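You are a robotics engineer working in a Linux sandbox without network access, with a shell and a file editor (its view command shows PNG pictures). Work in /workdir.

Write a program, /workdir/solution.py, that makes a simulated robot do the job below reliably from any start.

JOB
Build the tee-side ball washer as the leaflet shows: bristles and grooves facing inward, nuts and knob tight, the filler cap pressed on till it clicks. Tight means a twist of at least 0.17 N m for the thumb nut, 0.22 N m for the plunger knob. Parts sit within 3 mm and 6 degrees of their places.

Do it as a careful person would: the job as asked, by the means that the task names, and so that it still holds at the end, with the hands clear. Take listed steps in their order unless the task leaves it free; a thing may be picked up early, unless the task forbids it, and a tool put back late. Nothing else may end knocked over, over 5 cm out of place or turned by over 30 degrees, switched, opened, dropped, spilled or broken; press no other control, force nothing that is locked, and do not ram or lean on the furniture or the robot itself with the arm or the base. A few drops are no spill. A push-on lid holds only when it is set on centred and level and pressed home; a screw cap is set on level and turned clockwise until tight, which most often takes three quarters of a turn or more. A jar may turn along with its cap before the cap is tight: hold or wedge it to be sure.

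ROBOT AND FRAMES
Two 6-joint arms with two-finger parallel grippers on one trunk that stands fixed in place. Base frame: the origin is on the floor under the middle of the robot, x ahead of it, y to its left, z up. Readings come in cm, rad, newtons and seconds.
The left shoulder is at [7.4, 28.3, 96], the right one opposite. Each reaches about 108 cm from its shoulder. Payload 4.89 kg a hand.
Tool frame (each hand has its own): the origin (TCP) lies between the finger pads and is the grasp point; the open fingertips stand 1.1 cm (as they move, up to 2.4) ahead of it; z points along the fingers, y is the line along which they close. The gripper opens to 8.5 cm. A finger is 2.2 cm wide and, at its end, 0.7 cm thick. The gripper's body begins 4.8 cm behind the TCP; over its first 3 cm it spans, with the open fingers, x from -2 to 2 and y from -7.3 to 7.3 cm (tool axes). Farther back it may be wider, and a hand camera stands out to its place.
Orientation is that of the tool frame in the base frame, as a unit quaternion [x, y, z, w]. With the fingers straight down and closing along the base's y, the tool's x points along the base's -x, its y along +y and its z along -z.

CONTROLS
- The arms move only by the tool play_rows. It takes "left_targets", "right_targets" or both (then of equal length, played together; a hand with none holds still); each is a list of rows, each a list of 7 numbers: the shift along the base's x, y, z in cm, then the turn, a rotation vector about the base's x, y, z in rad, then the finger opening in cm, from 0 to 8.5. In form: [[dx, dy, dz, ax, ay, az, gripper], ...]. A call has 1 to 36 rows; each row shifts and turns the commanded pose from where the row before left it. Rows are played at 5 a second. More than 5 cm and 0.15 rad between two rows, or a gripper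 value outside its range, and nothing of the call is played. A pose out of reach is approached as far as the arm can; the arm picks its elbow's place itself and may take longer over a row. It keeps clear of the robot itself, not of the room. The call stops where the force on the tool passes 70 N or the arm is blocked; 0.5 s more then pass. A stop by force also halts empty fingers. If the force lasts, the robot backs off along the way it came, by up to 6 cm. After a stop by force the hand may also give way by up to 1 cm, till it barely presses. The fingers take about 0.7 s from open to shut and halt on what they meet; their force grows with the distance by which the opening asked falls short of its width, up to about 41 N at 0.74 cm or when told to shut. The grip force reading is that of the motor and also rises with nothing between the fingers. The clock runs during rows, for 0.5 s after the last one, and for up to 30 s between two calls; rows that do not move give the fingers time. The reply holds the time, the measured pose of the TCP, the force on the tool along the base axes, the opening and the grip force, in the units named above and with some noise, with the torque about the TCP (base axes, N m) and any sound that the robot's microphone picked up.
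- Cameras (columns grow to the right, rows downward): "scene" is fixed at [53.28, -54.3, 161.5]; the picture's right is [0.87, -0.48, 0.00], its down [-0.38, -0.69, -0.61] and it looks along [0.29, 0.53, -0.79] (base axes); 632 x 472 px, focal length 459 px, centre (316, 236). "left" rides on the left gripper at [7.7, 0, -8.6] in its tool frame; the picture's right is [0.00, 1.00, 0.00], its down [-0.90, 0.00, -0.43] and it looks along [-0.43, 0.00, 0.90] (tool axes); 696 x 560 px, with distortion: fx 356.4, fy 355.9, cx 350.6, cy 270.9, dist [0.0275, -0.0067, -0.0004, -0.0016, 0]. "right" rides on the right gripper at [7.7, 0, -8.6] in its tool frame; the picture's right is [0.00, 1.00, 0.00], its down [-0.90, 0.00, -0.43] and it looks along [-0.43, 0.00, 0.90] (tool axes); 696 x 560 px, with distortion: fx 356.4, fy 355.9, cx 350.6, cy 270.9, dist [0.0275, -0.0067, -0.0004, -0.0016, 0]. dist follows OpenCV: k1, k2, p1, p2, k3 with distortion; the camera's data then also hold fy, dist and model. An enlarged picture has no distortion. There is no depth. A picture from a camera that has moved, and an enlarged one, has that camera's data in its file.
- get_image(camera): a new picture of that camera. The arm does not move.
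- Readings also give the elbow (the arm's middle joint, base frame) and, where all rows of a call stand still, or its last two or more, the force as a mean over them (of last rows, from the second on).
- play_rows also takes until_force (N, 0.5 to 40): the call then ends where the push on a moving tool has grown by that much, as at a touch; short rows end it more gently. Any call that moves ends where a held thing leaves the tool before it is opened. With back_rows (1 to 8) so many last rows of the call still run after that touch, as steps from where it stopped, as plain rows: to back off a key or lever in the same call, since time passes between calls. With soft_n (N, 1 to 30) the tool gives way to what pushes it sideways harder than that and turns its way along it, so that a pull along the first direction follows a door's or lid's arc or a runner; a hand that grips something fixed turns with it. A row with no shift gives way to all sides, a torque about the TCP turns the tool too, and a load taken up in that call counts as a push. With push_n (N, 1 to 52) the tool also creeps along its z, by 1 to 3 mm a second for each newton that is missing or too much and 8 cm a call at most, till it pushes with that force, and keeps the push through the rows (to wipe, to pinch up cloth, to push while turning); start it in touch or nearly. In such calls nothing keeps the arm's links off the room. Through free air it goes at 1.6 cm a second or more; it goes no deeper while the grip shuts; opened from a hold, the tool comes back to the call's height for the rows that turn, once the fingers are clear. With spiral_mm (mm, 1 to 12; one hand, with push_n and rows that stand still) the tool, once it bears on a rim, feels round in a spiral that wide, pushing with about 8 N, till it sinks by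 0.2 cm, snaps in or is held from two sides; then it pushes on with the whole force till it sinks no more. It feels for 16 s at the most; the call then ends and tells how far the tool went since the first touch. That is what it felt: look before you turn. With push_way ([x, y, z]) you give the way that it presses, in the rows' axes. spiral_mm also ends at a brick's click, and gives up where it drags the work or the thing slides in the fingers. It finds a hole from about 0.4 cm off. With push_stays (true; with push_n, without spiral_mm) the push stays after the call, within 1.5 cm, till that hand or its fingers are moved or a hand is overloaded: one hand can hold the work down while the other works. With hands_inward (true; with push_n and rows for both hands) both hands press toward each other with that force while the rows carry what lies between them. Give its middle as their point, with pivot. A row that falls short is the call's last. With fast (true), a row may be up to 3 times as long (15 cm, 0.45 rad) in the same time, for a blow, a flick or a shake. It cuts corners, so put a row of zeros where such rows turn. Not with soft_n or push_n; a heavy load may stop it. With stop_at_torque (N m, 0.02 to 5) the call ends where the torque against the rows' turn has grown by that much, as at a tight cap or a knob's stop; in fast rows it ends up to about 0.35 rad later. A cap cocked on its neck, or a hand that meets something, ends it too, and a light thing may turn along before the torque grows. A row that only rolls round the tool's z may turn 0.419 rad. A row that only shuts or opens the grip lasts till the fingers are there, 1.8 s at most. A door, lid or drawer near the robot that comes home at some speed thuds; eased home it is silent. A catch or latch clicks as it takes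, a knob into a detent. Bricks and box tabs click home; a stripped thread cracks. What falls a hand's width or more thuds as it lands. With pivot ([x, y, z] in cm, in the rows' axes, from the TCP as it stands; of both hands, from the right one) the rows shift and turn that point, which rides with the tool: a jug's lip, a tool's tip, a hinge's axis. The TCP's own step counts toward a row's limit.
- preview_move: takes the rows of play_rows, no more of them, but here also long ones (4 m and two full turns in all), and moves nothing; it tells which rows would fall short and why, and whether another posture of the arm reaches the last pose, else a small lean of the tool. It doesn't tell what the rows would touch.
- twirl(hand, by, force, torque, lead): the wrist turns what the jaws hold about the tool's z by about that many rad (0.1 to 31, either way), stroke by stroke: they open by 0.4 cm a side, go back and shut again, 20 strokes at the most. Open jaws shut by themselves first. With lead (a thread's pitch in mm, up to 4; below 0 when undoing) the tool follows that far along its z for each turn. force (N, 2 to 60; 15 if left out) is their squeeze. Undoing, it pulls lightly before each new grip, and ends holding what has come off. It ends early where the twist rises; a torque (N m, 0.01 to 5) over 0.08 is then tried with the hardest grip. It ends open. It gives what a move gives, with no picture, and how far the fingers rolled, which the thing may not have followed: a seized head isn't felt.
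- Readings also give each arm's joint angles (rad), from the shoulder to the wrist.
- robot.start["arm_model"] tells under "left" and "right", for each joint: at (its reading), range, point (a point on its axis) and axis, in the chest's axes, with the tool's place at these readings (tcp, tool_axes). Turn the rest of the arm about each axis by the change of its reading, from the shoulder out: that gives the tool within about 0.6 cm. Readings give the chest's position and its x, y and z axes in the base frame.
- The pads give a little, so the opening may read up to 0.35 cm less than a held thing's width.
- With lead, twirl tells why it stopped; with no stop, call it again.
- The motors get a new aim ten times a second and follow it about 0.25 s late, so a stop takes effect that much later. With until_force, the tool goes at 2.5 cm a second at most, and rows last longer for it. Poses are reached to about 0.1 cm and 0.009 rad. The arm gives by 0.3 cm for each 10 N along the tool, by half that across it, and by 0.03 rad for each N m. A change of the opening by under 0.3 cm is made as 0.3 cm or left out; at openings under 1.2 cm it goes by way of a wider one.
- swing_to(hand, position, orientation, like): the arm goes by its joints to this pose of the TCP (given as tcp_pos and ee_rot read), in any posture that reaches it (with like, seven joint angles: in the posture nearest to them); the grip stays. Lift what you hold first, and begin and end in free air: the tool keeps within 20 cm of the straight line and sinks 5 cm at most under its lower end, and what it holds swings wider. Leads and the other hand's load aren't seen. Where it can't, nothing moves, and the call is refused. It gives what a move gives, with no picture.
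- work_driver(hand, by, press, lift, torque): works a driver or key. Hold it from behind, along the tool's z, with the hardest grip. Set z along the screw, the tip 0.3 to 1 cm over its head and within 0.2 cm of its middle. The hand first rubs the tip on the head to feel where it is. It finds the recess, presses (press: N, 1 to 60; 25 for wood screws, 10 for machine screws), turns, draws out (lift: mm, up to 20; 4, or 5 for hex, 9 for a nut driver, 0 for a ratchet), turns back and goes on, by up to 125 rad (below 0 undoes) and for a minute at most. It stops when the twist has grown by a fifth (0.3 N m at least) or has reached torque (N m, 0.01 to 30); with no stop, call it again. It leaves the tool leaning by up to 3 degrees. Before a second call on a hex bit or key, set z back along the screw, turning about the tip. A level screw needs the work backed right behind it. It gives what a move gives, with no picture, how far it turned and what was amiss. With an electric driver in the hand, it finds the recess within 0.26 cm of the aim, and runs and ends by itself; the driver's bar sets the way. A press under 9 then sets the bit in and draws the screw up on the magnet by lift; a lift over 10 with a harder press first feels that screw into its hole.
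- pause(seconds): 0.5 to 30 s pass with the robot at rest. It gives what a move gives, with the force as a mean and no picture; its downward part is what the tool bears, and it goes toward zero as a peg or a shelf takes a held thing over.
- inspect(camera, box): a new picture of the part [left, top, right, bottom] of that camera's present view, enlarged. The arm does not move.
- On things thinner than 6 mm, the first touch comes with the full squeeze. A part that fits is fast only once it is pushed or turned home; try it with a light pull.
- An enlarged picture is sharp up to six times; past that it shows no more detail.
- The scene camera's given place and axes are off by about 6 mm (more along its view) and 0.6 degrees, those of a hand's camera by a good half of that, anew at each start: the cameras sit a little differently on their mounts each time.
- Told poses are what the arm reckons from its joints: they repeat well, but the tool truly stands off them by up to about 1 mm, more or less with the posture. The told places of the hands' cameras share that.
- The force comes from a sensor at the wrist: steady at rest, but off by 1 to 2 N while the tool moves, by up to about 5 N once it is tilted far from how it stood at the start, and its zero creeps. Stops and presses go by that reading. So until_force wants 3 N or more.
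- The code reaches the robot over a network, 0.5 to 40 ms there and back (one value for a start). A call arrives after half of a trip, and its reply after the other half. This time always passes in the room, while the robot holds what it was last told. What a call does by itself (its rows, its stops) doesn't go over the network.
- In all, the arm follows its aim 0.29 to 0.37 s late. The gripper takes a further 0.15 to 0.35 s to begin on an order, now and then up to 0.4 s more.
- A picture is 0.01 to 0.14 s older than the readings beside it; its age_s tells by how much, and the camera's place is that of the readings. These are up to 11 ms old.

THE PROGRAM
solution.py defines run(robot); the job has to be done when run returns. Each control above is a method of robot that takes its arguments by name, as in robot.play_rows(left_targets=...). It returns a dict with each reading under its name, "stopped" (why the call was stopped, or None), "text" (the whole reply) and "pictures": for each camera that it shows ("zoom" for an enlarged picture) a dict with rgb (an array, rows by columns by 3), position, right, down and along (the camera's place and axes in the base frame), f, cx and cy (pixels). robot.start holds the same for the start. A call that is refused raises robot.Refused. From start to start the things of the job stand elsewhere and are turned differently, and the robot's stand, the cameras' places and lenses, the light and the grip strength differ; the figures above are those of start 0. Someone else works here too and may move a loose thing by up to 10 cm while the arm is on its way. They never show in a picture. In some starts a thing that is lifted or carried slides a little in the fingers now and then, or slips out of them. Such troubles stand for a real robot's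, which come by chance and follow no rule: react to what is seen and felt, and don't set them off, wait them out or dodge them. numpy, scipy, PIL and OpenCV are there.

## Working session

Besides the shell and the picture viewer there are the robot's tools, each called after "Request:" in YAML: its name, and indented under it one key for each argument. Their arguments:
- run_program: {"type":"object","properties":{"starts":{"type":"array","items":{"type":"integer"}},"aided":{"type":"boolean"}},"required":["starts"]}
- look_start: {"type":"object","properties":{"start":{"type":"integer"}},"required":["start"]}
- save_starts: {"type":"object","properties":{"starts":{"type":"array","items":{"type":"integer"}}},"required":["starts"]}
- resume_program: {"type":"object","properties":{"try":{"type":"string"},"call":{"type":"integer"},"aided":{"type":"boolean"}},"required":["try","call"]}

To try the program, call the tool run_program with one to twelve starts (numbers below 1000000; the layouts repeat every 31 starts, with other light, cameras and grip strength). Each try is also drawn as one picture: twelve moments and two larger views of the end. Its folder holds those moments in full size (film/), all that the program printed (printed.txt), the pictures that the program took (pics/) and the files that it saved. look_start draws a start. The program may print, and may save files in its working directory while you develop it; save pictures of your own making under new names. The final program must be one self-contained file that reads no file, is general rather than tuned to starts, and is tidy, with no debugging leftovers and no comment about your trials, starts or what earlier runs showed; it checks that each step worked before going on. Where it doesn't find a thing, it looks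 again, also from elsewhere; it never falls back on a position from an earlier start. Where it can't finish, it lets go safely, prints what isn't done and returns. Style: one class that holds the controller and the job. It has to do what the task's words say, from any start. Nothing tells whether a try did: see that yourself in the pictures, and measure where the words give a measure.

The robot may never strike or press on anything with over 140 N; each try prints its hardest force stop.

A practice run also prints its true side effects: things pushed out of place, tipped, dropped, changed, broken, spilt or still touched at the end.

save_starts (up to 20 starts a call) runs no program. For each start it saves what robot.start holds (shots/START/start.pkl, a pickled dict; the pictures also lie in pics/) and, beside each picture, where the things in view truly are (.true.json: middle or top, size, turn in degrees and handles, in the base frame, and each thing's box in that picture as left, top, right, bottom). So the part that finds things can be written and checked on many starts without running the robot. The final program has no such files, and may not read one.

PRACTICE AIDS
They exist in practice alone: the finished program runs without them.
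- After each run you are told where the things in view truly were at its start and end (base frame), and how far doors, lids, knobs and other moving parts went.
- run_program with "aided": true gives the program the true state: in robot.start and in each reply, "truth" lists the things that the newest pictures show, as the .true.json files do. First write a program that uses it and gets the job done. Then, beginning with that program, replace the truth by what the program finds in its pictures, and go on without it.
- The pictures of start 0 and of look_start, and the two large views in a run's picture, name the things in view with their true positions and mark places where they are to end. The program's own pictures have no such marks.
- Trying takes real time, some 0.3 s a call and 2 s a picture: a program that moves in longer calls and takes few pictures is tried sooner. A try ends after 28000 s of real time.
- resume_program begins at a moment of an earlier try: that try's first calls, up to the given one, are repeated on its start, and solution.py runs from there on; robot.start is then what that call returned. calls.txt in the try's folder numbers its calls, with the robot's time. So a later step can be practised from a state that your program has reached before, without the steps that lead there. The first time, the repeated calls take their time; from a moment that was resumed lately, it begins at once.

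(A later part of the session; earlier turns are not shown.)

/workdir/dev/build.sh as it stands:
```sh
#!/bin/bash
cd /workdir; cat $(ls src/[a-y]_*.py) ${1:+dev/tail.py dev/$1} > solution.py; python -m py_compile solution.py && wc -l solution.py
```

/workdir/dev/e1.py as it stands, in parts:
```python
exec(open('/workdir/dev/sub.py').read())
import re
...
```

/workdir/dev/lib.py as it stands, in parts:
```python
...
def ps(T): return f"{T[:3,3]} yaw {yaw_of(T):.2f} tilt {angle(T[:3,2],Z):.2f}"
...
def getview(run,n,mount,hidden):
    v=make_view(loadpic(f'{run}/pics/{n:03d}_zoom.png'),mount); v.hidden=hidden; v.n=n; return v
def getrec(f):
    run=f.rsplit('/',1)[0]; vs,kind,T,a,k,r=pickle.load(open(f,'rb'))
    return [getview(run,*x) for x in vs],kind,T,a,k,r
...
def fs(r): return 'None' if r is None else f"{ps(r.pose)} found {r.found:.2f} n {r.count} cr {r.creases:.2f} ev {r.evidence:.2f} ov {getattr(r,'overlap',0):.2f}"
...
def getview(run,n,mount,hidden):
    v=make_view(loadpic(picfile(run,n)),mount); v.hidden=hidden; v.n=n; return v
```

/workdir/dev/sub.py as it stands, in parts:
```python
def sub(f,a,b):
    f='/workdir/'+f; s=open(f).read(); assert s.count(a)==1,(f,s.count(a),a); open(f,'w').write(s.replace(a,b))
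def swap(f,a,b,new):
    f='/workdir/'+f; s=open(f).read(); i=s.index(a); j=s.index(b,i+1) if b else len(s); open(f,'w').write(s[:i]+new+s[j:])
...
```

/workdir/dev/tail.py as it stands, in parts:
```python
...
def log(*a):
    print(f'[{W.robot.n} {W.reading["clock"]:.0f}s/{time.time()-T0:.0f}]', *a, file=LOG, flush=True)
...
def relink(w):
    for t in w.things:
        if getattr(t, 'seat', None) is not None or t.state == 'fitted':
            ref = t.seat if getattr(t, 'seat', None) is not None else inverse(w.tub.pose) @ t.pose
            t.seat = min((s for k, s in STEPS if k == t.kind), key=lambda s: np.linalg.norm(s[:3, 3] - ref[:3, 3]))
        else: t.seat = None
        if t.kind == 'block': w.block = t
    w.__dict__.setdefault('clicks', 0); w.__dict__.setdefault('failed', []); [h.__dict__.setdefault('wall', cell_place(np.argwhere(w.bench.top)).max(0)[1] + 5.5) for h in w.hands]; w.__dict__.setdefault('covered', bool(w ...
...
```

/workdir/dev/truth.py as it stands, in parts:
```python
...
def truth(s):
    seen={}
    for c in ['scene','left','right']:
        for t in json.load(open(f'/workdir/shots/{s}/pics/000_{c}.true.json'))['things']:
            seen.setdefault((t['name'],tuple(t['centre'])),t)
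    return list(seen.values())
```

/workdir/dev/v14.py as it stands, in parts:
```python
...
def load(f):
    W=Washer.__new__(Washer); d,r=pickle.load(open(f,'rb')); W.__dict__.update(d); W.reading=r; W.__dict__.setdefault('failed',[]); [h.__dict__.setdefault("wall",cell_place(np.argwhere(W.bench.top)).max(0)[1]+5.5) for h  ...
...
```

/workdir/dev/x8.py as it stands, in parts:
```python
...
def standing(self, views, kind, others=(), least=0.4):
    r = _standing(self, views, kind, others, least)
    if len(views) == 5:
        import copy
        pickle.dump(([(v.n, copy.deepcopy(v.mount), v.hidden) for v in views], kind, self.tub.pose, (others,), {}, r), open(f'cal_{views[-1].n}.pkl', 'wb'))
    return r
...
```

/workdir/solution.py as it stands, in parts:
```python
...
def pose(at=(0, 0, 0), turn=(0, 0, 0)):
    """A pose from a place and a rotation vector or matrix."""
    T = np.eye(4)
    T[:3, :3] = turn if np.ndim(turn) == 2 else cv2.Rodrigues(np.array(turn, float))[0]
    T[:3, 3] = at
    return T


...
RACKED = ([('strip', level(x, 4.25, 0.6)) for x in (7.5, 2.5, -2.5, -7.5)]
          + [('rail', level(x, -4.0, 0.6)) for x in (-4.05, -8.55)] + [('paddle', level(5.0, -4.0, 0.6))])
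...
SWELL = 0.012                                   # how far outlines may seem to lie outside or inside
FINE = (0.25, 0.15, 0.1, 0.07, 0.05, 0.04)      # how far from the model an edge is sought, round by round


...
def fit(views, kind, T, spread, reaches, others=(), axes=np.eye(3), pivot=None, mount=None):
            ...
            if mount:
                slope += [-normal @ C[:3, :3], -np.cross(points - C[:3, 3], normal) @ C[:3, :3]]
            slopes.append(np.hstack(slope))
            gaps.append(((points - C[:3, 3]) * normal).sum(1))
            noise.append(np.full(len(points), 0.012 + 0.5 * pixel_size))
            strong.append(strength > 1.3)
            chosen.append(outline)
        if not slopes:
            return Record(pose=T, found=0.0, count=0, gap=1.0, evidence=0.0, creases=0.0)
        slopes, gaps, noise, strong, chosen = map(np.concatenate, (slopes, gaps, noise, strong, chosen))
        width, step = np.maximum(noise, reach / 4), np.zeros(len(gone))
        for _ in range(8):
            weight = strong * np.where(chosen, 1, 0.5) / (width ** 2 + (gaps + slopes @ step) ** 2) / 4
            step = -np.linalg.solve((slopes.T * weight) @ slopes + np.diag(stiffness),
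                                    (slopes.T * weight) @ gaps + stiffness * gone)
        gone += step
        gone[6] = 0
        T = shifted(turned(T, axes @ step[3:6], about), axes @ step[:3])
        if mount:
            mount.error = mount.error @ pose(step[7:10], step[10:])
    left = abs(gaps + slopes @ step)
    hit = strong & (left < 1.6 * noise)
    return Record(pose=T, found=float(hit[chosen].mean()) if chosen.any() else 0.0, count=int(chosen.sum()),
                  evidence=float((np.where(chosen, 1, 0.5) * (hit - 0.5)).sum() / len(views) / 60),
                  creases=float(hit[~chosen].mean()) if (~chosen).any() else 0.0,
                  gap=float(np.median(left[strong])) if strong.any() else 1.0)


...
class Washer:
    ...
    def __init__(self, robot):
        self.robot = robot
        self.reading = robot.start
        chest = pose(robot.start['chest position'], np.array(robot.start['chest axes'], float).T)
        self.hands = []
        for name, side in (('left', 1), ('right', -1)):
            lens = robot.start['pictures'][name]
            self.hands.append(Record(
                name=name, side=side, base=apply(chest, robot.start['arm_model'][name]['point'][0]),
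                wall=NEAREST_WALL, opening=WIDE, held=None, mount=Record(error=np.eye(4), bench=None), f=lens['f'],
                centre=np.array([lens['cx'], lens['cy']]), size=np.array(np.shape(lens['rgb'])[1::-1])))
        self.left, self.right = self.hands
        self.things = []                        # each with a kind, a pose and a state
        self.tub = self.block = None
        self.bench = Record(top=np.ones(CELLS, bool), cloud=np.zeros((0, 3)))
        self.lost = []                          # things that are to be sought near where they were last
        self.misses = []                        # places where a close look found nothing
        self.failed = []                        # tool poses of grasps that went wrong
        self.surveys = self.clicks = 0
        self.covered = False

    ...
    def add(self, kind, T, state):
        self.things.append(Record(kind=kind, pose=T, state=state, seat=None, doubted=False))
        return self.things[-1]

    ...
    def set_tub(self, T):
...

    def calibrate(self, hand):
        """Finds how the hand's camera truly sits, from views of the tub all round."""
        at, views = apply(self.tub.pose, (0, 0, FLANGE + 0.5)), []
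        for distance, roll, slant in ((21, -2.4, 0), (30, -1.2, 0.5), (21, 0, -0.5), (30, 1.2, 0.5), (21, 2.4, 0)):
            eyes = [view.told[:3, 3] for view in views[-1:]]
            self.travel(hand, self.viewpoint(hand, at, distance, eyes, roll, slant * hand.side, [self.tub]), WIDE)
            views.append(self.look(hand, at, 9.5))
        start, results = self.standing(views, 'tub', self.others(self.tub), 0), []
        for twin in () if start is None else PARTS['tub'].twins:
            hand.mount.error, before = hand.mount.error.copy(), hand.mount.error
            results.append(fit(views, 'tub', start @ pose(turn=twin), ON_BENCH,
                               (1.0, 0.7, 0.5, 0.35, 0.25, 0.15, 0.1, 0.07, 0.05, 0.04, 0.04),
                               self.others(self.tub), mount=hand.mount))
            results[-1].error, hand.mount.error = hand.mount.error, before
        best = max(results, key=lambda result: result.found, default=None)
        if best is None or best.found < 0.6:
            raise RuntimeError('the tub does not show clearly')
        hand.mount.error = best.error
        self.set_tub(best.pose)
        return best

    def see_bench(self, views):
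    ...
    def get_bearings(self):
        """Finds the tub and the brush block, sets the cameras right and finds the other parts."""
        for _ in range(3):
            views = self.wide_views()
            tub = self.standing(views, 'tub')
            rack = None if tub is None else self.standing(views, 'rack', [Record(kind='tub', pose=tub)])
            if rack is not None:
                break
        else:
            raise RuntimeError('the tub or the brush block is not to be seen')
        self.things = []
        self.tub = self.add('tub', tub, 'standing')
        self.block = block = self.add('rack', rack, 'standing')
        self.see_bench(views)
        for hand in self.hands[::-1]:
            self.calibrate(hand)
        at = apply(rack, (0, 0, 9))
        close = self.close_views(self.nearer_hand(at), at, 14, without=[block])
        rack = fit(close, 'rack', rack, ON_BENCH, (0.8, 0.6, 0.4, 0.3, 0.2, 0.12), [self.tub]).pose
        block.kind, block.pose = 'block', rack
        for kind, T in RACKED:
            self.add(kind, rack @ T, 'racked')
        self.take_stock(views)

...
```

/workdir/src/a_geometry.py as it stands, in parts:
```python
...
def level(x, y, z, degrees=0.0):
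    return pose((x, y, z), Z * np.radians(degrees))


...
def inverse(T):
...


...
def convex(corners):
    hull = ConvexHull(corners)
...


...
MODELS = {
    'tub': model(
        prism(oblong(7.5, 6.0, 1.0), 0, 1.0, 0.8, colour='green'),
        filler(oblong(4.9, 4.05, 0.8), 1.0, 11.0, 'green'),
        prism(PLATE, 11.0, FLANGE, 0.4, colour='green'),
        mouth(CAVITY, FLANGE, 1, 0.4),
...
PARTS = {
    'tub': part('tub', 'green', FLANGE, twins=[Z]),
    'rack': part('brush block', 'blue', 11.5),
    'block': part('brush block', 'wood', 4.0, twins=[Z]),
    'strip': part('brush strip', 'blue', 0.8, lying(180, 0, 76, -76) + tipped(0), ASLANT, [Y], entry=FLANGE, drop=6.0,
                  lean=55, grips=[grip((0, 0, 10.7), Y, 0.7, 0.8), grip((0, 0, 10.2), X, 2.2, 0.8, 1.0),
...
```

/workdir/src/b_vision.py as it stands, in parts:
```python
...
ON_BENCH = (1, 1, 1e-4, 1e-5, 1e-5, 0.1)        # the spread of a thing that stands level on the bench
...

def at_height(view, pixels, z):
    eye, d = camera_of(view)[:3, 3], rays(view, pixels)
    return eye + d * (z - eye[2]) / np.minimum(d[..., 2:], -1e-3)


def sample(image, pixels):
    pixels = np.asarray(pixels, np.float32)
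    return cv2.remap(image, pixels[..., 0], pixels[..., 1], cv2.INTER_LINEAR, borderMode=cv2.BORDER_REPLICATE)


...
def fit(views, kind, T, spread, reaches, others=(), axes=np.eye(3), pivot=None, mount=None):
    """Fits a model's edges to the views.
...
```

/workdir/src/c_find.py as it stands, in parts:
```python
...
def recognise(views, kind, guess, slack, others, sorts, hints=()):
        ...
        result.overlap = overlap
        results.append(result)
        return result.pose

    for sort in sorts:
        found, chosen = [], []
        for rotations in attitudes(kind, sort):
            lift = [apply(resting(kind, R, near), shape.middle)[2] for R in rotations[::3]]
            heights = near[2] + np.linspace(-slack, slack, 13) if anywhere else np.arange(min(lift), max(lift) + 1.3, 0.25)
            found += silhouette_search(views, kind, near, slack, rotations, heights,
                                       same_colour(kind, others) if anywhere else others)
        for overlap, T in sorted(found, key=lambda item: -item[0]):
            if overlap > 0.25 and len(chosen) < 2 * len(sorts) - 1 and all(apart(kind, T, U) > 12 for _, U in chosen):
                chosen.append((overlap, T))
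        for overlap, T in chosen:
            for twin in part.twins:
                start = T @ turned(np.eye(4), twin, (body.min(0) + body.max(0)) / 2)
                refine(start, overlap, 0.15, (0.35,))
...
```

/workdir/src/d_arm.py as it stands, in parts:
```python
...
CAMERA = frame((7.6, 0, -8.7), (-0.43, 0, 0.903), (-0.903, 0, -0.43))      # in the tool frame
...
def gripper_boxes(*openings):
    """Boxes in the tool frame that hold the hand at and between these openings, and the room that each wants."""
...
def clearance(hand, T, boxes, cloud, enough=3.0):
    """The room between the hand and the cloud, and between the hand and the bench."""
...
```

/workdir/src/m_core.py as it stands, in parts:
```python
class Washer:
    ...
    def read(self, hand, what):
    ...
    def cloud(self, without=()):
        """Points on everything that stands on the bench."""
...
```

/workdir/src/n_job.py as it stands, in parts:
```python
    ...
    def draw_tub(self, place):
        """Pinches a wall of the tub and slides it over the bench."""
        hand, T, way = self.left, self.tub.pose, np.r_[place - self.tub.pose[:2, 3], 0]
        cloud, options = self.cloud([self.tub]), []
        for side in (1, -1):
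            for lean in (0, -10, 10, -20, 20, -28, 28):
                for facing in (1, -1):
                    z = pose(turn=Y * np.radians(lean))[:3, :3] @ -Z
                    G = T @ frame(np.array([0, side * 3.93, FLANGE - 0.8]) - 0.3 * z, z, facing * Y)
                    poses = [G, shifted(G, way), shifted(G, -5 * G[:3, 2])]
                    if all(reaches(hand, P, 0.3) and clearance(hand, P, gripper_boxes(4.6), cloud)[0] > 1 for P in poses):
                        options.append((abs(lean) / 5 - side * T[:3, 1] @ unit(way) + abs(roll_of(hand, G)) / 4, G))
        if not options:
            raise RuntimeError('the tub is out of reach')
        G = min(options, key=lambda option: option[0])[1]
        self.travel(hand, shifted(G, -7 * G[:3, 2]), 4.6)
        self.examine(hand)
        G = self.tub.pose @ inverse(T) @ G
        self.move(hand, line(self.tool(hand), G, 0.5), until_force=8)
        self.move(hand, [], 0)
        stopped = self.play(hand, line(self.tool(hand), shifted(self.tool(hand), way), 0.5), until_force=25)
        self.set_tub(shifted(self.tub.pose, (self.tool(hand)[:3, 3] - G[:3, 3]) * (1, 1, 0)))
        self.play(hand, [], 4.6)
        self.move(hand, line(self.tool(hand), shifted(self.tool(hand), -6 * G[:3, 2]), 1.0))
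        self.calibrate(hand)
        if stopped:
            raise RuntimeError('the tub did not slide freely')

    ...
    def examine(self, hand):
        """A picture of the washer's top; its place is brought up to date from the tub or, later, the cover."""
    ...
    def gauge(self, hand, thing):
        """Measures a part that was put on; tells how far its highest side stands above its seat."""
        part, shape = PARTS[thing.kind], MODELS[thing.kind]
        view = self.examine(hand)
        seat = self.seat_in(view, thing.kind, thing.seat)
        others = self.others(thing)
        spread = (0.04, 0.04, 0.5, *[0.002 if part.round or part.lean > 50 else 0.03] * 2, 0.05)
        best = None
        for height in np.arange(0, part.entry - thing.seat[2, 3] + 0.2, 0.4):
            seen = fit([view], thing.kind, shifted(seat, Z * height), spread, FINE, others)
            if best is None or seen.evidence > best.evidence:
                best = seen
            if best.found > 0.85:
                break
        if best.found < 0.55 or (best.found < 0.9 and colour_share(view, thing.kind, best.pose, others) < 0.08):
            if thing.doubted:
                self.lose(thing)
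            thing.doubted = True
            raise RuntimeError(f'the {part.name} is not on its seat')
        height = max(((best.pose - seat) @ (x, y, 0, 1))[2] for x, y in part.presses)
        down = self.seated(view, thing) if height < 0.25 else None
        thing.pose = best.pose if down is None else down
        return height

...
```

```bash
cd /workdir && cat src/o_run.py; cat dev/tail.py; cat dev/x8.py; cat dev/full.py; cat dev/v14.py; cat dev/lib.py; cat dev/sub.py; cat dev/sum.py; cat dev/L
```

```text
    # ------------------------------------------------------------ mishaps

    def back_off(self, hand):
        """Takes a hand up and away from whatever it is at; what it has lost is to be sought anew."""
        thing = hand.held
        self.play(hand, [])
        if thing and self.read(hand, 'opening') < 0.3:
            hand.held = None
            if thing.seat is None:
                thing.pose = self.tool(hand) @ thing.in_hand
                self.lose(thing)
            else:
                thing.pose, thing.state = self.tub.pose @ thing.seat, 'fitted'
        T = self.tool(hand)
        if hand.held:
            low = apply(T @ thing.in_hand, MODELS[thing.kind].corners)[:, 2].min()
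            rise = 2.0 if thing.seat is None else max(0.0, BENCH + self.height() + 2.0 - low)
            self.play(hand, line(T, shifted(T, Z * rise), 0.5), until_force=20)
            thing.seat = None
        elif self.room(hand, T, gripper_boxes(WIDE), self.cloud()) < 2.2:
            if self.read(hand, 'opening') > hand.opening + 0.2:
                self.play(hand, [], self.read(hand, 'opening') + 0.8)
            self.play(hand, line(T, shifted(T, -4 * T[:3, 2]), 0.5), until_force=15)

    def follow(self, views, stand):
        """Brings the place of the tub or of the brush block up to date, with what stands in it."""
        riders = [thing for thing in self.things if thing.state == ('fitted' if stand is self.tub else 'racked')]
        seen = fit(views, stand.kind, stand.pose, ON_BENCH, (0.4, 0.3, 0.2), self.others(stand))
        if seen.found < 0.5 or np.linalg.norm((seen.pose - stand.pose)[:3, 3]) > 0.5:
            T = self.standing(views, stand.kind, [t for t in self.others(stand, *riders) if t.state != 'loose'], 0.3)
            if T is not None:
                self.carry(stand, riders, min((T, T @ level(0, 0, 0, 180)),
                                              key=lambda T: np.linalg.norm(turn_between(stand.pose, T))))
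        elif stand is self.block and not riders:
            return
        at = apply(stand.pose, Z * 2 * MODELS[stand.kind].middle[2])
        close = self.close_views(self.nearer_hand(at), at, 13, without=[stand, *riders])
        seen = fit(close, stand.kind, stand.pose, ON_BENCH, (1.0, 0.7, 0.5, 0.35) + FINE, self.others(stand))
        if seen.found > 0.45:
            self.carry(stand, riders, seen.pose)

    def recover(self, keep):
        """Frees the hands after a mishap, save of a part to be kept, and looks at everything anew."""
        for hand in self.hands:
            self.back_off(hand)
        if self.block is None or self.block.kind == 'rack':
            return
        views = self.wide_views()
        self.follow(views, self.tub)
        self.follow(views, self.block)
        self.lost = [thing for thing in self.lost if self.missing(thing.kind) > 0
                     and not self.hunt(thing.kind, apply(thing.pose, MODELS[thing.kind].middle))]
        self.take_stock(views)
        for hand in self.hands:
            if hand.held and hand.held.kind != keep:
                self.set_down(hand)

    def persist(self, step, kind=None, *arguments):
        """Does a step, and does it again after a mishap."""
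        trouble = None
        for attempt in range(8):
            try:
                if trouble:
                    self.recover(kind if attempt % 2 else None)
                return step(kind, *arguments) if kind else step()
            except (RuntimeError, self.robot.Refused) as error:
                trouble = error
                print(f'Trouble: {error}')
        raise RuntimeError(trouble)

    # ------------------------------------------------------------ the job

    def build(self):
        done = 0
        try:
            self.persist(self.get_bearings)
            self.persist(self.bring_tub_near)
            for kind, seat in STEPS:
                self.persist(self.fit_part, kind, seat)
                done += 1
            print('The ball washer is built.')
        except RuntimeError as error:
            print(f'Giving up: {error}. Not done: ' + ', '.join(PARTS[kind].name for kind, _ in STEPS[done:]) + '.')
        for hand in self.hands:
            self.withdraw(hand)

    def withdraw(self, hand):
        """Leaves a hand empty and clear of the work."""
        for step in (self.back_off, lambda hand: hand.held and self.set_down(hand), self.park):
            try:
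                step(hand)
            except (RuntimeError, self.robot.Refused) as error:
                print(f'Trouble: {error}')


def run(robot):
    Washer(robot).build()


# ================= dev tail
import pickle, time, traceback, json
np.set_printoptions(precision=3, suppress=True, linewidth=200)
T0 = time.time()
LOG = open('log.txt', 'w')
def log(*a):
    print(f'[{W.robot.n} {W.reading["clock"]:.0f}s/{time.time()-T0:.0f}]', *a, file=LOG, flush=True)
def ps(T): return f"{T[:3,3].round(2)} yaw {yaw_of(T):.1f} tilt {angle(T[:3,2],Z):.1f}"
def fs(r): return 'None' if r is None else f"{ps(r.pose)} found {r.found:.2f} n {r.count} cr {r.creases:.2f} ev {r.evidence:.2f} ov {getattr(r,'overlap',0):.2f}"
def extra(r):
    t = ' | '.join(l for l in r['text'].split('\n') if l and not l.startswith(('left', 'right', 'clock', 'chest', 'truth', 'picture')))
    if 'changed by as much as was asked' in t: t = t[:17] + ' TOUCH ' + ' '.join(t.split('|')[1:])
    return t[:500]
def state(hand):
    r = W.reading; h = hand.name
    return f"{r[h+'_tcp_pos']} F {r[h+'_force']} T {r[h+'_ft_torque']} op {r[h+'_opening']} gf {r[h+'_grip_force']} {extra(r)}"
class Proxy:
    def __init__(s, robot, n): s.r = robot; s.n = n; s.start = robot.start; s.Refused = robot.Refused; s.truth = {}
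    def __getattr__(s, name):
        f = getattr(s.r, name)
        def g(**kw):
            out = f(**kw); s.n += 1
            opts = {k: v for k, v in kw.items() if not k.endswith('targets')}
            if name in ('inspect', 'get_image'):
                if out.get('truth'): s.truth = out['truth']
            elif out.get('stopped') or (opts and 'until_force' not in opts) or extra(out):
                W.reading = out
                h = kw.get('hand') or ('left' if 'left_targets' in kw else 'right')
                log('   >', name.replace('play_rows', 'rows'), h[0], *(f'{k}={v}' for k, v in opts.items() if k != 'hand'), state(W.left if h == 'left' else W.right))
            return out
        return g
def save_state(tag):
    d = {k: v for k, v in W.__dict__.items() if k not in ('robot', 'reading')}
    pickle.dump((d, W.reading | {'pictures': None}), open(f'state_{W.robot.n}.pkl', 'wb')); log('SAVED', tag)
def wrap(name, before=None, after=None):
    f = getattr(Washer, name)
    def g(self, *a, **k):
        if before: before(self, *a, **k)
        t = time.process_time()
        try: r = f(self, *a, **k)
        except Exception as e:
            log('   EXC in', name, repr(e)); raise
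        if after: after(self, r, time.process_time() - t, *a, **k)
        return r
    setattr(Washer, name, g)
_fit = fit
VIEWS = []
def fit(views, kind, T, *a, **k):
    r = _fit(views, kind, T, *a, **k)
    if len(views) == 1 and not (len(a) > 3 and a[1][0] > 0.5):
        log('   fit', kind, views[0].n, f'{r.pose[:3,3].round(2)} y{yaw_of(r.pose):.1f} f{r.found:.2f} n{r.count} d', (r.pose[:3, 3] - T[:3, 3]).round(2), np.degrees(turn_between(T, r.pose)).round(1))
        pickle.dump(([(v.n, v.mount, v.hidden) for v in views], kind, T, a, k, r), open(f'fit_{views[-1].n}_{kind}.pkl', 'wb'))
    return r
_recognise = recognise
def recognise(views, kind, *a, **k):
    t = time.process_time(); r = _recognise(views, kind, *a, **k)
    if len(a[3])>1:
        log('   recognise', kind, [v.n for v in views], fs(r), f'{time.process_time()-t:.1f}s')
        pickle.dump(([(v.n, v.mount, v.hidden) for v in views], kind, None, a, k, r), open(f'rec_{views[-1].n}_{kind}.pkl', 'wb'))
    return r
def _tag(self, r, t, *a, **k): r.n = self.robot.n
wrap('look', after=_tag)
wrap('calibrate', after=lambda s, r, t, hand, *a: log('calibrate', hand.name, fs(r), hand.mount.error[:3, 3], turn_between(np.eye(4), hand.mount.error) * 1000))
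def _stock(s, r, t, views):
    pickle.dump(([(v.n, v.mount, v.hidden) for v in views], s.things, s.bench), open(f'stock_{s.robot.n}.pkl', 'wb'))
    log(f'stock {t:.1f}s', [v.n for v in views], '; '.join(f"{x.kind} {apply(x.pose, MODELS[x.kind].middle).round(1)} {yaw_of(x.pose):.0f}/{angle(x.pose[:3,2],Z):.0f}" for x in s.things if x.state in ('loose', 'standing')))
wrap('take_stock', after=_stock)
def begin(robot, resume=None):
    global W
    if resume:
        W = Washer.__new__(Washer); d, reading = pickle.load(open(resume, 'rb')); W.__dict__.update(d)
        W.robot = Proxy(robot, int(resume.split('_')[-1][:-4])); W.reading = reading; relink(W)
    else:
        W = Washer(Proxy(robot, 0))
    return W
def _pick(r):
    return 'None' if r is None else f"{r.hand.name} tool {ps(r.tool)} w {r.hold.width} op {r.opening} cost {r.cost:.1f}"
_picks = picks
def picks(hands, thing, *a):
    t = time.process_time(); r = _picks(hands, thing, *a); log('  picks', thing.kind, _pick(r), f'{time.process_time()-t:.1f}s'); return r
wrap('take', after=lambda s, r, t, thing, pick: log('  took', thing.kind, state(pick.hand)))
wrap('measure_load', after=lambda s, r, t, hand: log('  in_hand', hand.held.in_hand[:3, 3], np.degrees(hand.held.in_hand[:3, 2]).round(1), 'op', s.read(hand, 'opening')))
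wrap('best_stand', after=lambda s, r, t: log('stand', s.tub.pose[:2, 3], '->', r.place, [x.kind for x in r.in_way], f'cost {r.cost:.1f} {t:.1f}s'))

KIND={'washer tub':'tub','lid gasket':'gasket','washer cover':'cover','splash bumper':'bumper','thumb nut':'nut','plunger knob':'knob','ball paddle':'paddle','guide rail':'rail','brush strip':'strip','filler cap':'cap'}
def true_off(kind, T):
    c = apply(T, MODELS[kind].middle)
    ts = [t for t in W.robot.truth if KIND.get(t['name']) == kind] if isinstance(W.robot.truth, list) else []
    if not ts: return ''
    t = min(ts, key=lambda t: np.linalg.norm(t['centre'] - c))
    return f"TRUE-EST {(t['centre'] - c).round(2)} yaw {t['yaw']} tilt {t['tilt']} (est {yaw_of(T):.1f} {angle(T[:3,2],Z):.1f})"
wrap('measure_load', after=lambda s, r, t, hand: log('   load', true_off(hand.held.kind, s.tool(hand) @ hand.held.in_hand)))
wrap('gauge', after=lambda s, r, t, hand, thing: log(f'  gauge {thing.kind} {r:.2f}', true_off(thing.kind, thing.pose)))
wrap('fit_part', before=lambda s, kind, seat: log('STEP', kind), after=lambda s, r, t, kind, seat: save_state('done ' + kind))
wrap('fetch', after=lambda s, r, t, *a: save_state('fetched'))
wrap('put_on', after=lambda s, r, t, *a: save_state('put on'))
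wrap('get_bearings', after=lambda s, r, t: save_state('bearings'))
wrap('bring_tub_near', after=lambda s, r, t: save_state('near'))
wrap('recover', before=lambda s, keep: (log('TROUBLE', LAST[0][-300:]), save_state('trouble')))
LAST = ['']
for _n in ('fit_part', 'get_bearings', 'bring_tub_near', 'recover'):
    def _mk(f):
        def g(*a, **k):
            try: return f(*a, **k)
            except Exception as e: LAST[0] = repr(e) + ' @ ' + ' < '.join(x.name for x in traceback.extract_tb(e.__traceback__)[::-1] if x.name != 'g'); raise
        return g
    setattr(Washer, _n, _mk(getattr(Washer, _n)))
def relink(w):
    for t in w.things:
        if getattr(t, 'seat', None) is not None or t.state == 'fitted':
            ref = t.seat if getattr(t, 'seat', None) is not None else inverse(w.tub.pose) @ t.pose
            t.seat = min((s for k, s in STEPS if k == t.kind), key=lambda s: np.linalg.norm(s[:3, 3] - ref[:3, 3]))
        else: t.seat = None
        if t.kind == 'block': w.block = t
    w.__dict__.setdefault('clicks', 0); w.__dict__.setdefault('failed', []); [h.__dict__.setdefault('wall', cell_place(np.argwhere(w.bench.top)).max(0)[1] + 5.5) for h in w.hands]; w.__dict__.setdefault('covered', bool(w.fitted('cover')))
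def steps(w, which):
    try:
        for k in which: w.persist(w.fit_part, *STEPS[k])
    except Exception: log(traceback.format_exc())

wrap('hunt', after=lambda s, r, t, kind, place: log('  hunt', kind, place[:2].round(0), 'None' if r is None else f'{r.state} {ps(r.pose)} ' + true_off(kind, r.pose), f'{t:.0f}s'))
wrap('locate', after=lambda s, r, t, thing: r and log('  located', thing.kind, true_off(thing.kind, thing.pose)))
_glimpses = glimpses
def glimpses(views, kind, *a):
    r = _glimpses(views, kind, *a); log('   glimpses', [v.n for v in views], np.round(r[:3], 1).tolist())
    pickle.dump(([(v.n, v.mount, v.hidden) for v in views], kind, None, a, {}, r), open(f'gli_{views[-1].n}_{kind}.pkl', 'wb'))
    return r
_parking = parking
def parking(*a):
    r = _parking(*a)
    if len(a) == 7: log('  parking', 'None' if r is None else f'{ps(r.rest)} lift {r.lift:.2f} cost {r.cost:.1f}')
    return r
_dragging = dragging
def dragging(*a):
    t = time.process_time(); r = _dragging(*a); log('  dragging', r and (r.hand.name, ps(r.tool), r.way), f'{time.process_time()-t:.1f}s'); return r
_standing = Washer.standing
def standing(self, views, kind, others=(), least=0.4):
    r = _standing(self, views, kind, others, least)
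    if len(views) == 5:
        import copy
        pickle.dump(([(v.n, copy.deepcopy(v.mount), v.hidden) for v in views], kind, self.tub.pose, (others,), {}, r), open(f'cal_{views[-1].n}.pkl', 'wb'))
    return r
Washer.standing = standing
def run(robot):
    w = begin(robot)
    try:
        w.persist(w.get_bearings); thing = w.find('strip'); w.fetch(*STEPS[0]); print('ok')
    except Exception: log(traceback.format_exc()); print('FAILED')
def run(robot):
    w=begin(robot)
    try: w.build()
    except Exception: log(traceback.format_exc()); print('CRASH')
exec(open('/workdir/dev/lib.py').read())
def load(f):
    W=Washer.__new__(Washer); d,r=pickle.load(open(f,'rb')); W.__dict__.update(d); W.reading=r; W.__dict__.setdefault('failed',[]); [h.__dict__.setdefault("wall",cell_place(np.argwhere(W.bench.top)).max(0)[1]+5.5) for h in W.hands]; return W
if __name__=='__main__':
    W=load('runs/021_start2/state_387.pkl'); hand=W.right; thing=hand.held
    way=parking(hand, thing.kind, thing.in_hand, thing.hold, thing.pose, W.free_spots(thing), W.cloud())
    goal=shifted(way.rest, Z*(way.lift+2))@inverse(thing.in_hand); start=W.tool(hand)
    print(ps(start),roll_of(hand,start),ps(goal),roll_of(hand,goal),goal[:3,2],start[:3,2])
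    boxes=gripper_boxes(2.28); cloud=W.cloud()
    for h in (0,85,100,115):
        corners = [start, *(drawn_in(hand, shifted(T, Z * (h - T[2, 3]))) for T in (start, goal) if T[2, 3] < h), goal]
        print(h,[(int(posture(hand,T[:3,3],T[:3,2]).stretch),round(roll_of(hand,T),1),round(W.room(hand,T,boxes,cloud),1)) for a,b in zip(corners,corners[1:]) for T in glide(hand,a,b,8,.5)])
import glob,json,sys,time,pickle
src=''.join(open(f).read() for f in sorted(glob.glob('/workdir/src/[a-y]_*.py')))
exec(compile(src,'main','exec'))
np.set_printoptions(precision=3,suppress=True,linewidth=170)
def loadpic(png):
    j=json.load(open(png[:-4]+'.json')); j['rgb']=cv2.imread(png)[:,:,::-1].copy(); return j
def overlay(view,items,k=1,others=()):
    im=cv2.resize(view.levels[0].astype(np.uint8)[:,:,::-1],None,fx=k,fy=k,interpolation=cv2.INTER_CUBIC)
    for kind,T in items:
        e,o=visible_edges(view,kind,T,others)
        for u,oo in zip((project(view,apply(T,e[:,0]))+.5)*k-.5,o):
            cv2.circle(im,(int(u[0]*16),int(u[1]*16)),18,(255,0,255) if oo else (255,255,0),-1,cv2.LINE_AA,4)
    return im
def mont(ims,cols,name,scale=1):
    ims=[cv2.resize(i,None,fx=scale,fy=scale,interpolation=cv2.INTER_AREA if scale<1 else cv2.INTER_CUBIC) for i in ims]
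    h=max(i.shape[0] for i in ims);w=max(i.shape[1] for i in ims)
    M=np.zeros((((len(ims)+cols-1)//cols)*h,cols*w,3),np.uint8)
    for k,i in enumerate(ims): M[(k//cols)*h:(k//cols)*h+i.shape[0],(k%cols)*w:(k%cols)*w+i.shape[1]]=i
    cv2.imwrite(name,M)
def truth(s):
    seen={}
    for c in ['scene','left','right']:
        for t in json.load(open(f'/workdir/shots/{s%31}/pics/000_{c}.true.json'))['things']:
            seen.setdefault((t['name'],tuple(t['centre'])),t)
    return list(seen.values())
def ps(T): return f"{T[:3,3]} yaw {yaw_of(T):.2f} tilt {angle(T[:3,2],Z):.2f}"
CC=dict(green=(0,200,0),red=(0,0,255),brass=(0,255,255),black=(255,0,255),wood=(30,70,140),white=(255,255,255),blue=(255,128,0),bench=(70,70,70))
def classimg(v):
    c=colours_of(v); return np.clip(sum(c[k][...,None]*np.array(x) for k,x in CC.items()),0,255).astype(np.uint8)
KIND={'washer tub':'tub','lid gasket':'gasket','washer cover':'cover','splash bumper':'bumper','thumb nut':'nut','plunger knob':'knob','ball paddle':'paddle','guide rail':'rail','brush strip':'strip','filler cap':'cap'}
def survey_set(run):
    M=[Record(error=np.eye(4)),Record(error=np.eye(4))]
    V=[make_view(loadpic(f),M[i%2]) for i,f in enumerate(sorted(glob.glob(f'{run}/pics/*zoom.png'))[:4])]
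    for v in V: v.hidden=[([convex(c) for c in gripper_boxes(8.5).corners[5:]],v.told@inverse(CAMERA),0.06)]
    for k in (0,1): M[k].bench=np.mean([bench_colour(v) for v in V[k::2]],0)
    return V
def getview(run,n,mount,hidden):
    v=make_view(loadpic(f'{run}/pics/{n:03d}_zoom.png'),mount); v.hidden=hidden; v.n=n; return v
def getrec(f):
    run=f.rsplit('/',1)[0]; vs,kind,T,a,k,r=pickle.load(open(f,'rb'))
    return [getview(run,*x) for x in vs],kind,T,a,k,r
def crop(im,view,kind,T,k=1,m=1.25):
    uv=(project(view,apply(T,MODELS[kind].corners))+.5)*k; c=(uv.min(0)+uv.max(0))/2; r=(uv.max(0)-uv.min(0)).max()/2*m
    return cv2.warpAffine(im,np.c_[np.eye(2)*r/160,c-r],(320,320),flags=cv2.INTER_LINEAR|cv2.WARP_INVERSE_MAP)
def tile(view,kind,T,others=(),size=320,m=1.25):
    uv=project(view,apply(T,MODELS[kind].corners)); c=(uv.min(0)+uv.max(0))/2; r=(uv.max(0)-uv.min(0)).max()/2*m; k=size/2/r
    im=cv2.warpAffine(view.levels[0].astype(np.uint8)[:,:,::-1],np.c_[np.eye(2)/k,c-r],(size,size),flags=cv2.INTER_CUBIC|cv2.WARP_INVERSE_MAP)
    e,o=visible_edges(view,kind,T,others)
    for u,oo in zip((project(view,apply(T,e[:,0]))-c+r)*k,o): cv2.circle(im,(int(u[0]*16),int(u[1]*16)),14,(255,0,255) if oo else (255,255,0),-1,cv2.LINE_AA,4)
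    cv2.putText(im,f'{getattr(view,"n","")} {kind}',(3,14),0,.5,(255,255,255)); return im
def fs(r): return 'None' if r is None else f"{ps(r.pose)} found {r.found:.2f} n {r.count} cr {r.creases:.2f} ev {r.evidence:.2f} ov {getattr(r,'overlap',0):.2f}"
def picfile(run,n):
    calls=[int(l.split()[0]) for l in open(f'{run}/calls.txt') if l.split()[-1]=='inspect']
    fs_=sorted(glob.glob(f'{run}/pics/*_zoom.png'),key=lambda f:int(f.split('/')[-1].split('_')[0]))
    return fs_[calls.index(n)-len(calls)]
def getview(run,n,mount,hidden):
    v=make_view(loadpic(picfile(run,n)),mount); v.hidden=hidden; v.n=n; return v
def sub(f,a,b):
    f='/workdir/'+f; s=open(f).read(); assert s.count(a)==1,(f,s.count(a),a); open(f,'w').write(s.replace(a,b))
def swap(f,a,b,new):
    f='/workdir/'+f; s=open(f).read(); i=s.index(a); j=s.index(b,i+1) if b else len(s); open(f,'w').write(s[:i]+new+s[j:])
A,B,C,D,P,M,N,O='src/a_geometry.py src/b_vision.py src/c_find.py src/d_arm.py src/e_plan.py src/m_core.py src/n_job.py src/o_run.py'.split()
import sys,re,glob
for d in sorted(sum([glob.glob(a) for a in sys.argv[1:]],[])):
    out=[];cur=None
    for l in open(d+'/log.txt'):
        m=re.match(r'\[(\d+) (\d+)s/(\d+)\]\s+(.*)',l)
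        if not m: continue
        n,t,rt,s=m.groups()
        if s.startswith('STEP'):
            cur=[s[5:8],0,'',0,0]; out.append(cur)
        elif s.startswith('TROUBLE'): out.append(f'!{n}'); 
        elif cur:
            if 'until_force=5' in s and 'TOUCH' in s: cur[1]+=1
            if s.startswith('gauge'): cur[2]=s.split()[2]
            if s.startswith('took'): cur[3]+=1
            if s.startswith('> twirl'): cur[4]+=1
    print(d[5:],f'{t}s/{rt}',' '.join(c if isinstance(c,str) else c[0]+(f'x{c[3]}' if c[3]>1 else '')+(f'p{c[1]}' if c[1] else '')+(f't{c[4]}' if c[4] else '')+(f'({c[2]})' if c[2] and abs(float(c[2]))>0.12 else '') for c in out)[:420])
#!/bin/bash
awk -v a=$2 -v b=$3 '{n=substr($1,2)+0} n>=a&&n<=b' /workdir/runs/$1*/log.txt | grep -v "SAVED\|EXC in" | sed -E 's/^\[([0-9]+) [0-9]+s\/[0-9]+\] +/\1 /; s/  +/ /g; s/([0-9]\.[0-9]{3})[0-9]+/\1/g' | cut -c1-${4:-190}
```

```bash
cd /workdir && ls runs/027_start19 | head -40; dev/L 027 0 40 220 | head -40; cat > dev/v30.py <<'E'
exec(open('/workdir/dev/lib.py').read())
import copy
for f in ('runs/027_start19/cal_17.pkl','runs/027_start19/cal_28.pkl'):
    vs,kind,T,a,k,r=getrec(f)
    mount=vs[0].mount
    for v in vs: v.mount=mount
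    print(f,'prior',ps(T),'standing',ps(r), mount.error[:3,3])
    for name,reaches in (('old',(1.0, 0.7, 0.5, 0.35, 0.25, 0.15, 0.1, 0.07, 0.05, 0.04, 0.04)),('new',(2.0,1.5,1.5,1.0,1.0, 0.7,0.7, 0.5, 0.35, 0.25, 0.15, 0.1, 0.07, 0.05, 0.04, 0.04))):
        rng=np.random.default_rng(0); out=[]
        for i in range(10):
            mount.error=np.eye(4)
            S=r@level(*rng.normal(0,0.5,2)*(i>0),0,rng.normal(0,3)*(i>0))
            res=[]
            for tw in (0,180):
                mount.error=np.eye(4)
                x=fit(vs,'tub',S@level(0,0,0,tw),ON_BENCH,reaches,a[0],mount=mount); res.append((round(x.found,2),mount.error[:3,3].round(2)))
            out.append(max(res,key=lambda x:x[0]))
        print(name,[o[0] for o in out],out[0][1])
E
time python dev/v30.py
```

```text
cal_17.pkl
cal_28.pkl
calls.txt
film
film.png
fit_34_strip.pkl
log.txt
pics
printed.txt
solution.py
state_32.pkl
stock_32.pkl
17 calibrate right [83.23 8.37 74. ] yaw -49.8 tilt 0.0 found 0.90 n 1395 cr 0.71 ev 2.01 ov 0.00 [-0.083 -0.097 -0.157] [-2.178 -8.276 -3.502]
28 calibrate left [83.24 8.44 74. ] yaw -49.6 tilt 0.0 found 0.88 n 1356 cr 0.91 ev 2.00 ov 0.00 [ 0.804 -0.345 -0.736] [0.171 6.935 4.377]
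32 stock 3.1s [2, 3, 5, 6] tub [83.2 8.4 81.5] -50/0; block [74.3 32.5 76. ] -100/0; cover [65.2 1.5 75.4] 97/0; gasket [ 91.4 -12.8 75.1] 154/0; knob [ 72.7 -30.8 76.8] -1/4; bumper [ 74.5 -15.7 74.3] 22/2; cap [ 91.3 -
32 picks strip left tool [77.17 24.66 87.38] yaw 79.7 tilt 172.0 w 0.7 op 2.7 cost 3.5 1.3s
34 fit strip 34 [77.29 24.33 74.6 ] y-101.3 f0.45 n38 d [ 0.17 -0.04 -0. ] [-0.1 0. -1. ]
34 Traceback (most recent call last):
 File "solution.py", line 2197, in run
 w.persist(w.get_bearings); thing = w.find('strip'); w.fetch(*STEPS[0]); print('ok')
 ~~~~~~~^^^^^^^^^^^
 File "solution.py", line 2090, in g
 try: r = f(self, *a, **k)
 ~^^^^^^^^^^^^^^^
 File "solution.py", line 1765, in fetch
 self.take(thing, pick)
 ~~~~~~~~~^^^^^^^^^^^^^
 File "solution.py", line 2090, in g
 try: r = f(self, *a, **k)
 ~^^^^^^^^^^^^^^^
 File "solution.py", line 1540, in take
 raise RuntimeError(f'the {name} is not where it was')
RuntimeError: the brush strip is not where it was

runs/027_start19/cal_17.pkl prior [83.827  7.468 74.   ] yaw -49.65 tilt 0.00 standing [83.274  8.667 74.   ] yaw -49.88 tilt 0.00 [0. 0. 0.]
old [0.9, 0.9, 0.9, 0.9, 0.39, 0.9, 0.9, 0.9, 0.9, 0.9] [-0.08 -0.1  -0.16]
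new [0.9, 0.9, 0.9, 0.9, 0.9, 0.9, 0.9, 0.9, 0.9, 0.9] [-0.08 -0.1  -0.16]
runs/027_start19/cal_28.pkl prior [83.228  8.372 74.   ] yaw -49.80 tilt 0.00 standing [83.096  8.174 74.   ] yaw 131.28 tilt 0.00 [0. 0. 0.]
old [0.88, 0.88, 0.59, 0.62, 0.48, 0.88, 0.56, 0.52, 0.56, 0.76] [ 0.8  -0.34 -0.74]
new [0.88, 0.88, 0.88, 0.88, 0.88, 0.88, 0.88, 0.88, 0.88, 0.88] [ 0.8  -0.34 -0.74]
real	0m15.636s
user	0m15.989s
sys	0m0.060s
```

```bash
cd /workdir && cat > dev/v31.py <<'E'
__name__='x'
exec(open('/workdir/dev/v14.py').read())
run='runs/027_start19'
W=load(run+'/state_32.pkl')
vs,things,bench=pickle.load(open(run+'/stock_32.pkl','rb'))
wide=[getview(run,*x) for x in vs]
hid=lambda v:[([convex(c) for c in gripper_boxes(8.5).corners[5:]],v.told@inverse(CAMERA),0.06)]
close=[getview(run,n,W.left.mount,[]) for n in (30,32)]
for v in close: v.hidden=hid(v)
print('had',ps(W.block.pose))
t=time.time(); R=W.standing(wide,'rack',[W.tub]); print('wide',ps(R),time.time()-t)
t=time.time(); R2=W.standing(close,'rack',[W.tub]); print('close',R2 is not None and ps(R2),time.time()-t)
for S in (W.block.pose,R):
  for reaches in ((0.8, 0.6, 0.4, 0.3, 0.2, 0.12),(1.5,1.5,1.0,1.0,0.8, 0.6, 0.4, 0.3, 0.2, 0.12)):
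    print(fs(fit(close,'rack',S,ON_BENCH,reaches,[W.tub])))
for t in truth(19):
    if 'block' in t['name']: print(t)
E
time python dev/v31.py
```

```text
had [74.278 32.51  74.   ] yaw -100.30 tilt 0.00
wide [73.902 33.642 74.   ] yaw -98.91 tilt 0.00 1.470789909362793
close [73.866 33.562 74.   ] yaw -98.88 tilt 0.00 1.282820701599121
[74.052 32.686 74.   ] yaw -101.19 tilt 0.00 found 0.40 n 766 cr 0.00 ev -0.65 ov 0.00
[73.87  33.558 74.   ] yaw -98.84 tilt 0.00 found 0.83 n 773 cr 0.00 ev 2.15 ov 0.00
[73.87  33.558 74.   ] yaw -98.84 tilt 0.00 found 0.83 n 773 cr 0.00 ev 2.15 ov 0.00
[73.87  33.558 74.   ] yaw -98.84 tilt 0.00 found 0.83 n 773 cr 0.00 ev 2.15 ov 0.00
real	0m3.557s
user	0m3.769s
sys	0m0.156s
```

```bash
cd /workdir && cat > /tmp/e.py <<'E'
exec(open('/workdir/dev/sub.py').read())
sub(B,"""FINE = (0.25, 0.15, 0.1, 0.07, 0.05, 0.04)      # how far from the model an edge is sought, round by round
""","""COARSE = (2.0, 1.5, 1.5, 1.0, 1.0, 0.7, 0.7, 0.5, 0.35)
FINE = (0.25, 0.15, 0.1, 0.07, 0.05, 0.04)      # how far from the model an edge is sought, round by round
""")
sub(B,"gap=1.0, evidence=0.0, creases=0.0)","gap=1.0, evidence=0.0)")
sub(B,"""                  creases=float(hit[~chosen].mean()) if (~chosen).any() else 0.0,
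""","")
sub(M,"""            results.append(fit(views, 'tub', start @ pose(turn=twin), ON_BENCH,
                               (1.0, 0.7, 0.5, 0.35, 0.25, 0.15, 0.1, 0.07, 0.05, 0.04, 0.04),
""","""            results.append(fit(views, 'tub', start @ pose(turn=twin), ON_BENCH, COARSE + FINE + FINE[-1:],
""")
sub(M,"""        self.set_tub(best.pose)
        return best
""","""        self.set_tub(best.pose)
""")
sub(M,"""        rack = fit(close, 'rack', rack, ON_BENCH, (0.8, 0.6, 0.4, 0.3, 0.2, 0.12), [self.tub]).pose
        block.kind, block.pose = 'block', rack
        for kind, T in RACKED:
            self.add(kind, rack @ T, 'racked')
""","""        starts = [rack, self.standing(views, 'rack', [self.tub]), self.standing(close, 'rack', [self.tub])]
        seen = max((fit(close, 'rack', T, ON_BENCH, (0.8, 0.6, 0.4, 0.3, 0.2, 0.12), [self.tub])
                    for T in starts if T is not None), key=lambda result: result.evidence)
        if seen.found < 0.55:
            raise RuntimeError('the brush block does not show clearly')
        block.kind, block.pose = 'block', seen.pose
        for kind, T in RACKED:
            self.add(kind, seen.pose @ T, 'racked')
""")
sub(M,"""        self.robot = robot
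""","""        self.robot = robot
        self.mishaps = (RuntimeError, ValueError, cv2.error, robot.Refused)
""")
sub(O,"""            except (RuntimeError, self.robot.Refused) as error:
                trouble = error""","""            except self.mishaps as error:
                trouble = error""")
sub(O,"""            except (RuntimeError, self.robot.Refused) as error:
                print""","""            except self.mishaps as error:
                print""")
sub('dev/tail.py'," cr {r.creases:.2f}","")
sub('dev/lib.py'," cr {r.creases:.2f}","")
sub('dev/tail.py',"log('calibrate', hand.name, fs(r), ","log('calibrate', hand.name, ps(s.tub.pose), ")
sub('dev/tail.py',"if k not in ('robot', 'reading')}","if k not in ('robot', 'reading', 'mishaps')}")
sub('dev/tail.py',"W.reading = reading; relink(W)","W.reading = reading; relink(W); W.mishaps = (RuntimeError, ValueError, cv2.error, robot.Refused)")
sub('dev/tail.py',"""    if len(views) == 1 and not""","""    if kind == 'rack' and len(views) == 2 or 'mount' in k: log('   fit', kind, fs(r))
    if len(views) == 1 and not""")
E
python /tmp/e.py; dev/build.sh; awk 'length>120{print FILENAME": "FNR": "length}' src/*.py; python -m pyflakes solution.py 2>&1 | head; grep -c . solution.py; grep -n "rack" runs/026_start1[0-2]/log.txt | head -5
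```

```text
2051 solution.py
src/c_find.py: 249: 123
src/n_job.py: 180: 122
python3.13: No module named pyflakes
1752
```

```bash
cd /workdir && python - <<'E'
import ast,re
s=open('solution.py').read(); t=ast.parse(s)
names=[n.name for n in ast.walk(t) if isinstance(n,(ast.FunctionDef,))]+[x.id for n in t.body if isinstance(n,ast.Assign) for tt in n.targets for x in ast.walk(tt) if isinstance(x,ast.Name)]
for n in sorted(set(names)):
    if len(re.findall(r'\b'+n+r'\b',s))<2: print('unused',n)
# unused locals
for f in ast.walk(t):
    if isinstance(f,ast.FunctionDef):
        st={x.id for x in ast.walk(f) if isinstance(x,ast.Name) and isinstance(x.ctx,ast.Store)}|{a.arg for a in f.args.args}
        ld={x.id for x in ast.walk(f) if isinstance(x,ast.Name) and isinstance(x.ctx,ast.Load)}
        u=st-ld-{'_','self'}
        if u: print(f.name,u)
# record fields never read
kw={k.arg for n in ast.walk(t) if isinstance(n,ast.Call) and getattr(n.func,'id','')=='Record' for k in n.keywords}
at={n.attr for n in ast.walk(t) if isinstance(n,ast.Attribute) and isinstance(n.ctx,ast.Load)}
print('fields',kw-at)
E
```

```text
unused __init__
unused at_height
gauge {'shape'}
fields set()
```

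```bash
cd /workdir && cat > /tmp/e.py <<'E'
exec(open('/workdir/dev/sub.py').read())
swap(B,"def at_height","def sample","")
sub(N,"""        part, shape = PARTS[thing.kind], MODELS[thing.kind]
        view = self.examine(hand)""","""        part = PARTS[thing.kind]
        view = self.examine(hand)""")
sub(C,"""            heights = near[2] + np.linspace(-slack, slack, 13) if anywhere else np.arange(min(lift), max(lift) + 1.3, 0.25)
""","""            heights = (near[2] + np.linspace(-slack, slack, 13) if anywhere
                       else np.arange(min(lift), max(lift) + 1.3, 0.25))
""")
sub(N,"""                    if all(reaches(hand, P, 0.3) and clearance(hand, P, gripper_boxes(4.6), cloud)[0] > 1 for P in poses):
""","""                    if all(reaches(hand, P, 0.3) and clearance(hand, P, boxes, cloud)[0] > 1 for P in poses):
""")
sub(N,"cloud, options = self.cloud([self.tub]), []","cloud, boxes, options = self.cloud([self.tub]), gripper_boxes(4.6), []")
E
python /tmp/e.py; dev/build.sh full.py; awk 'length>120{print FILENAME": "FNR": "length}' src/*.py; df -h /workdir | tail -1
```

```text
2189 solution.py
/dev/vda        252G  2.6G   79G   4% /
```

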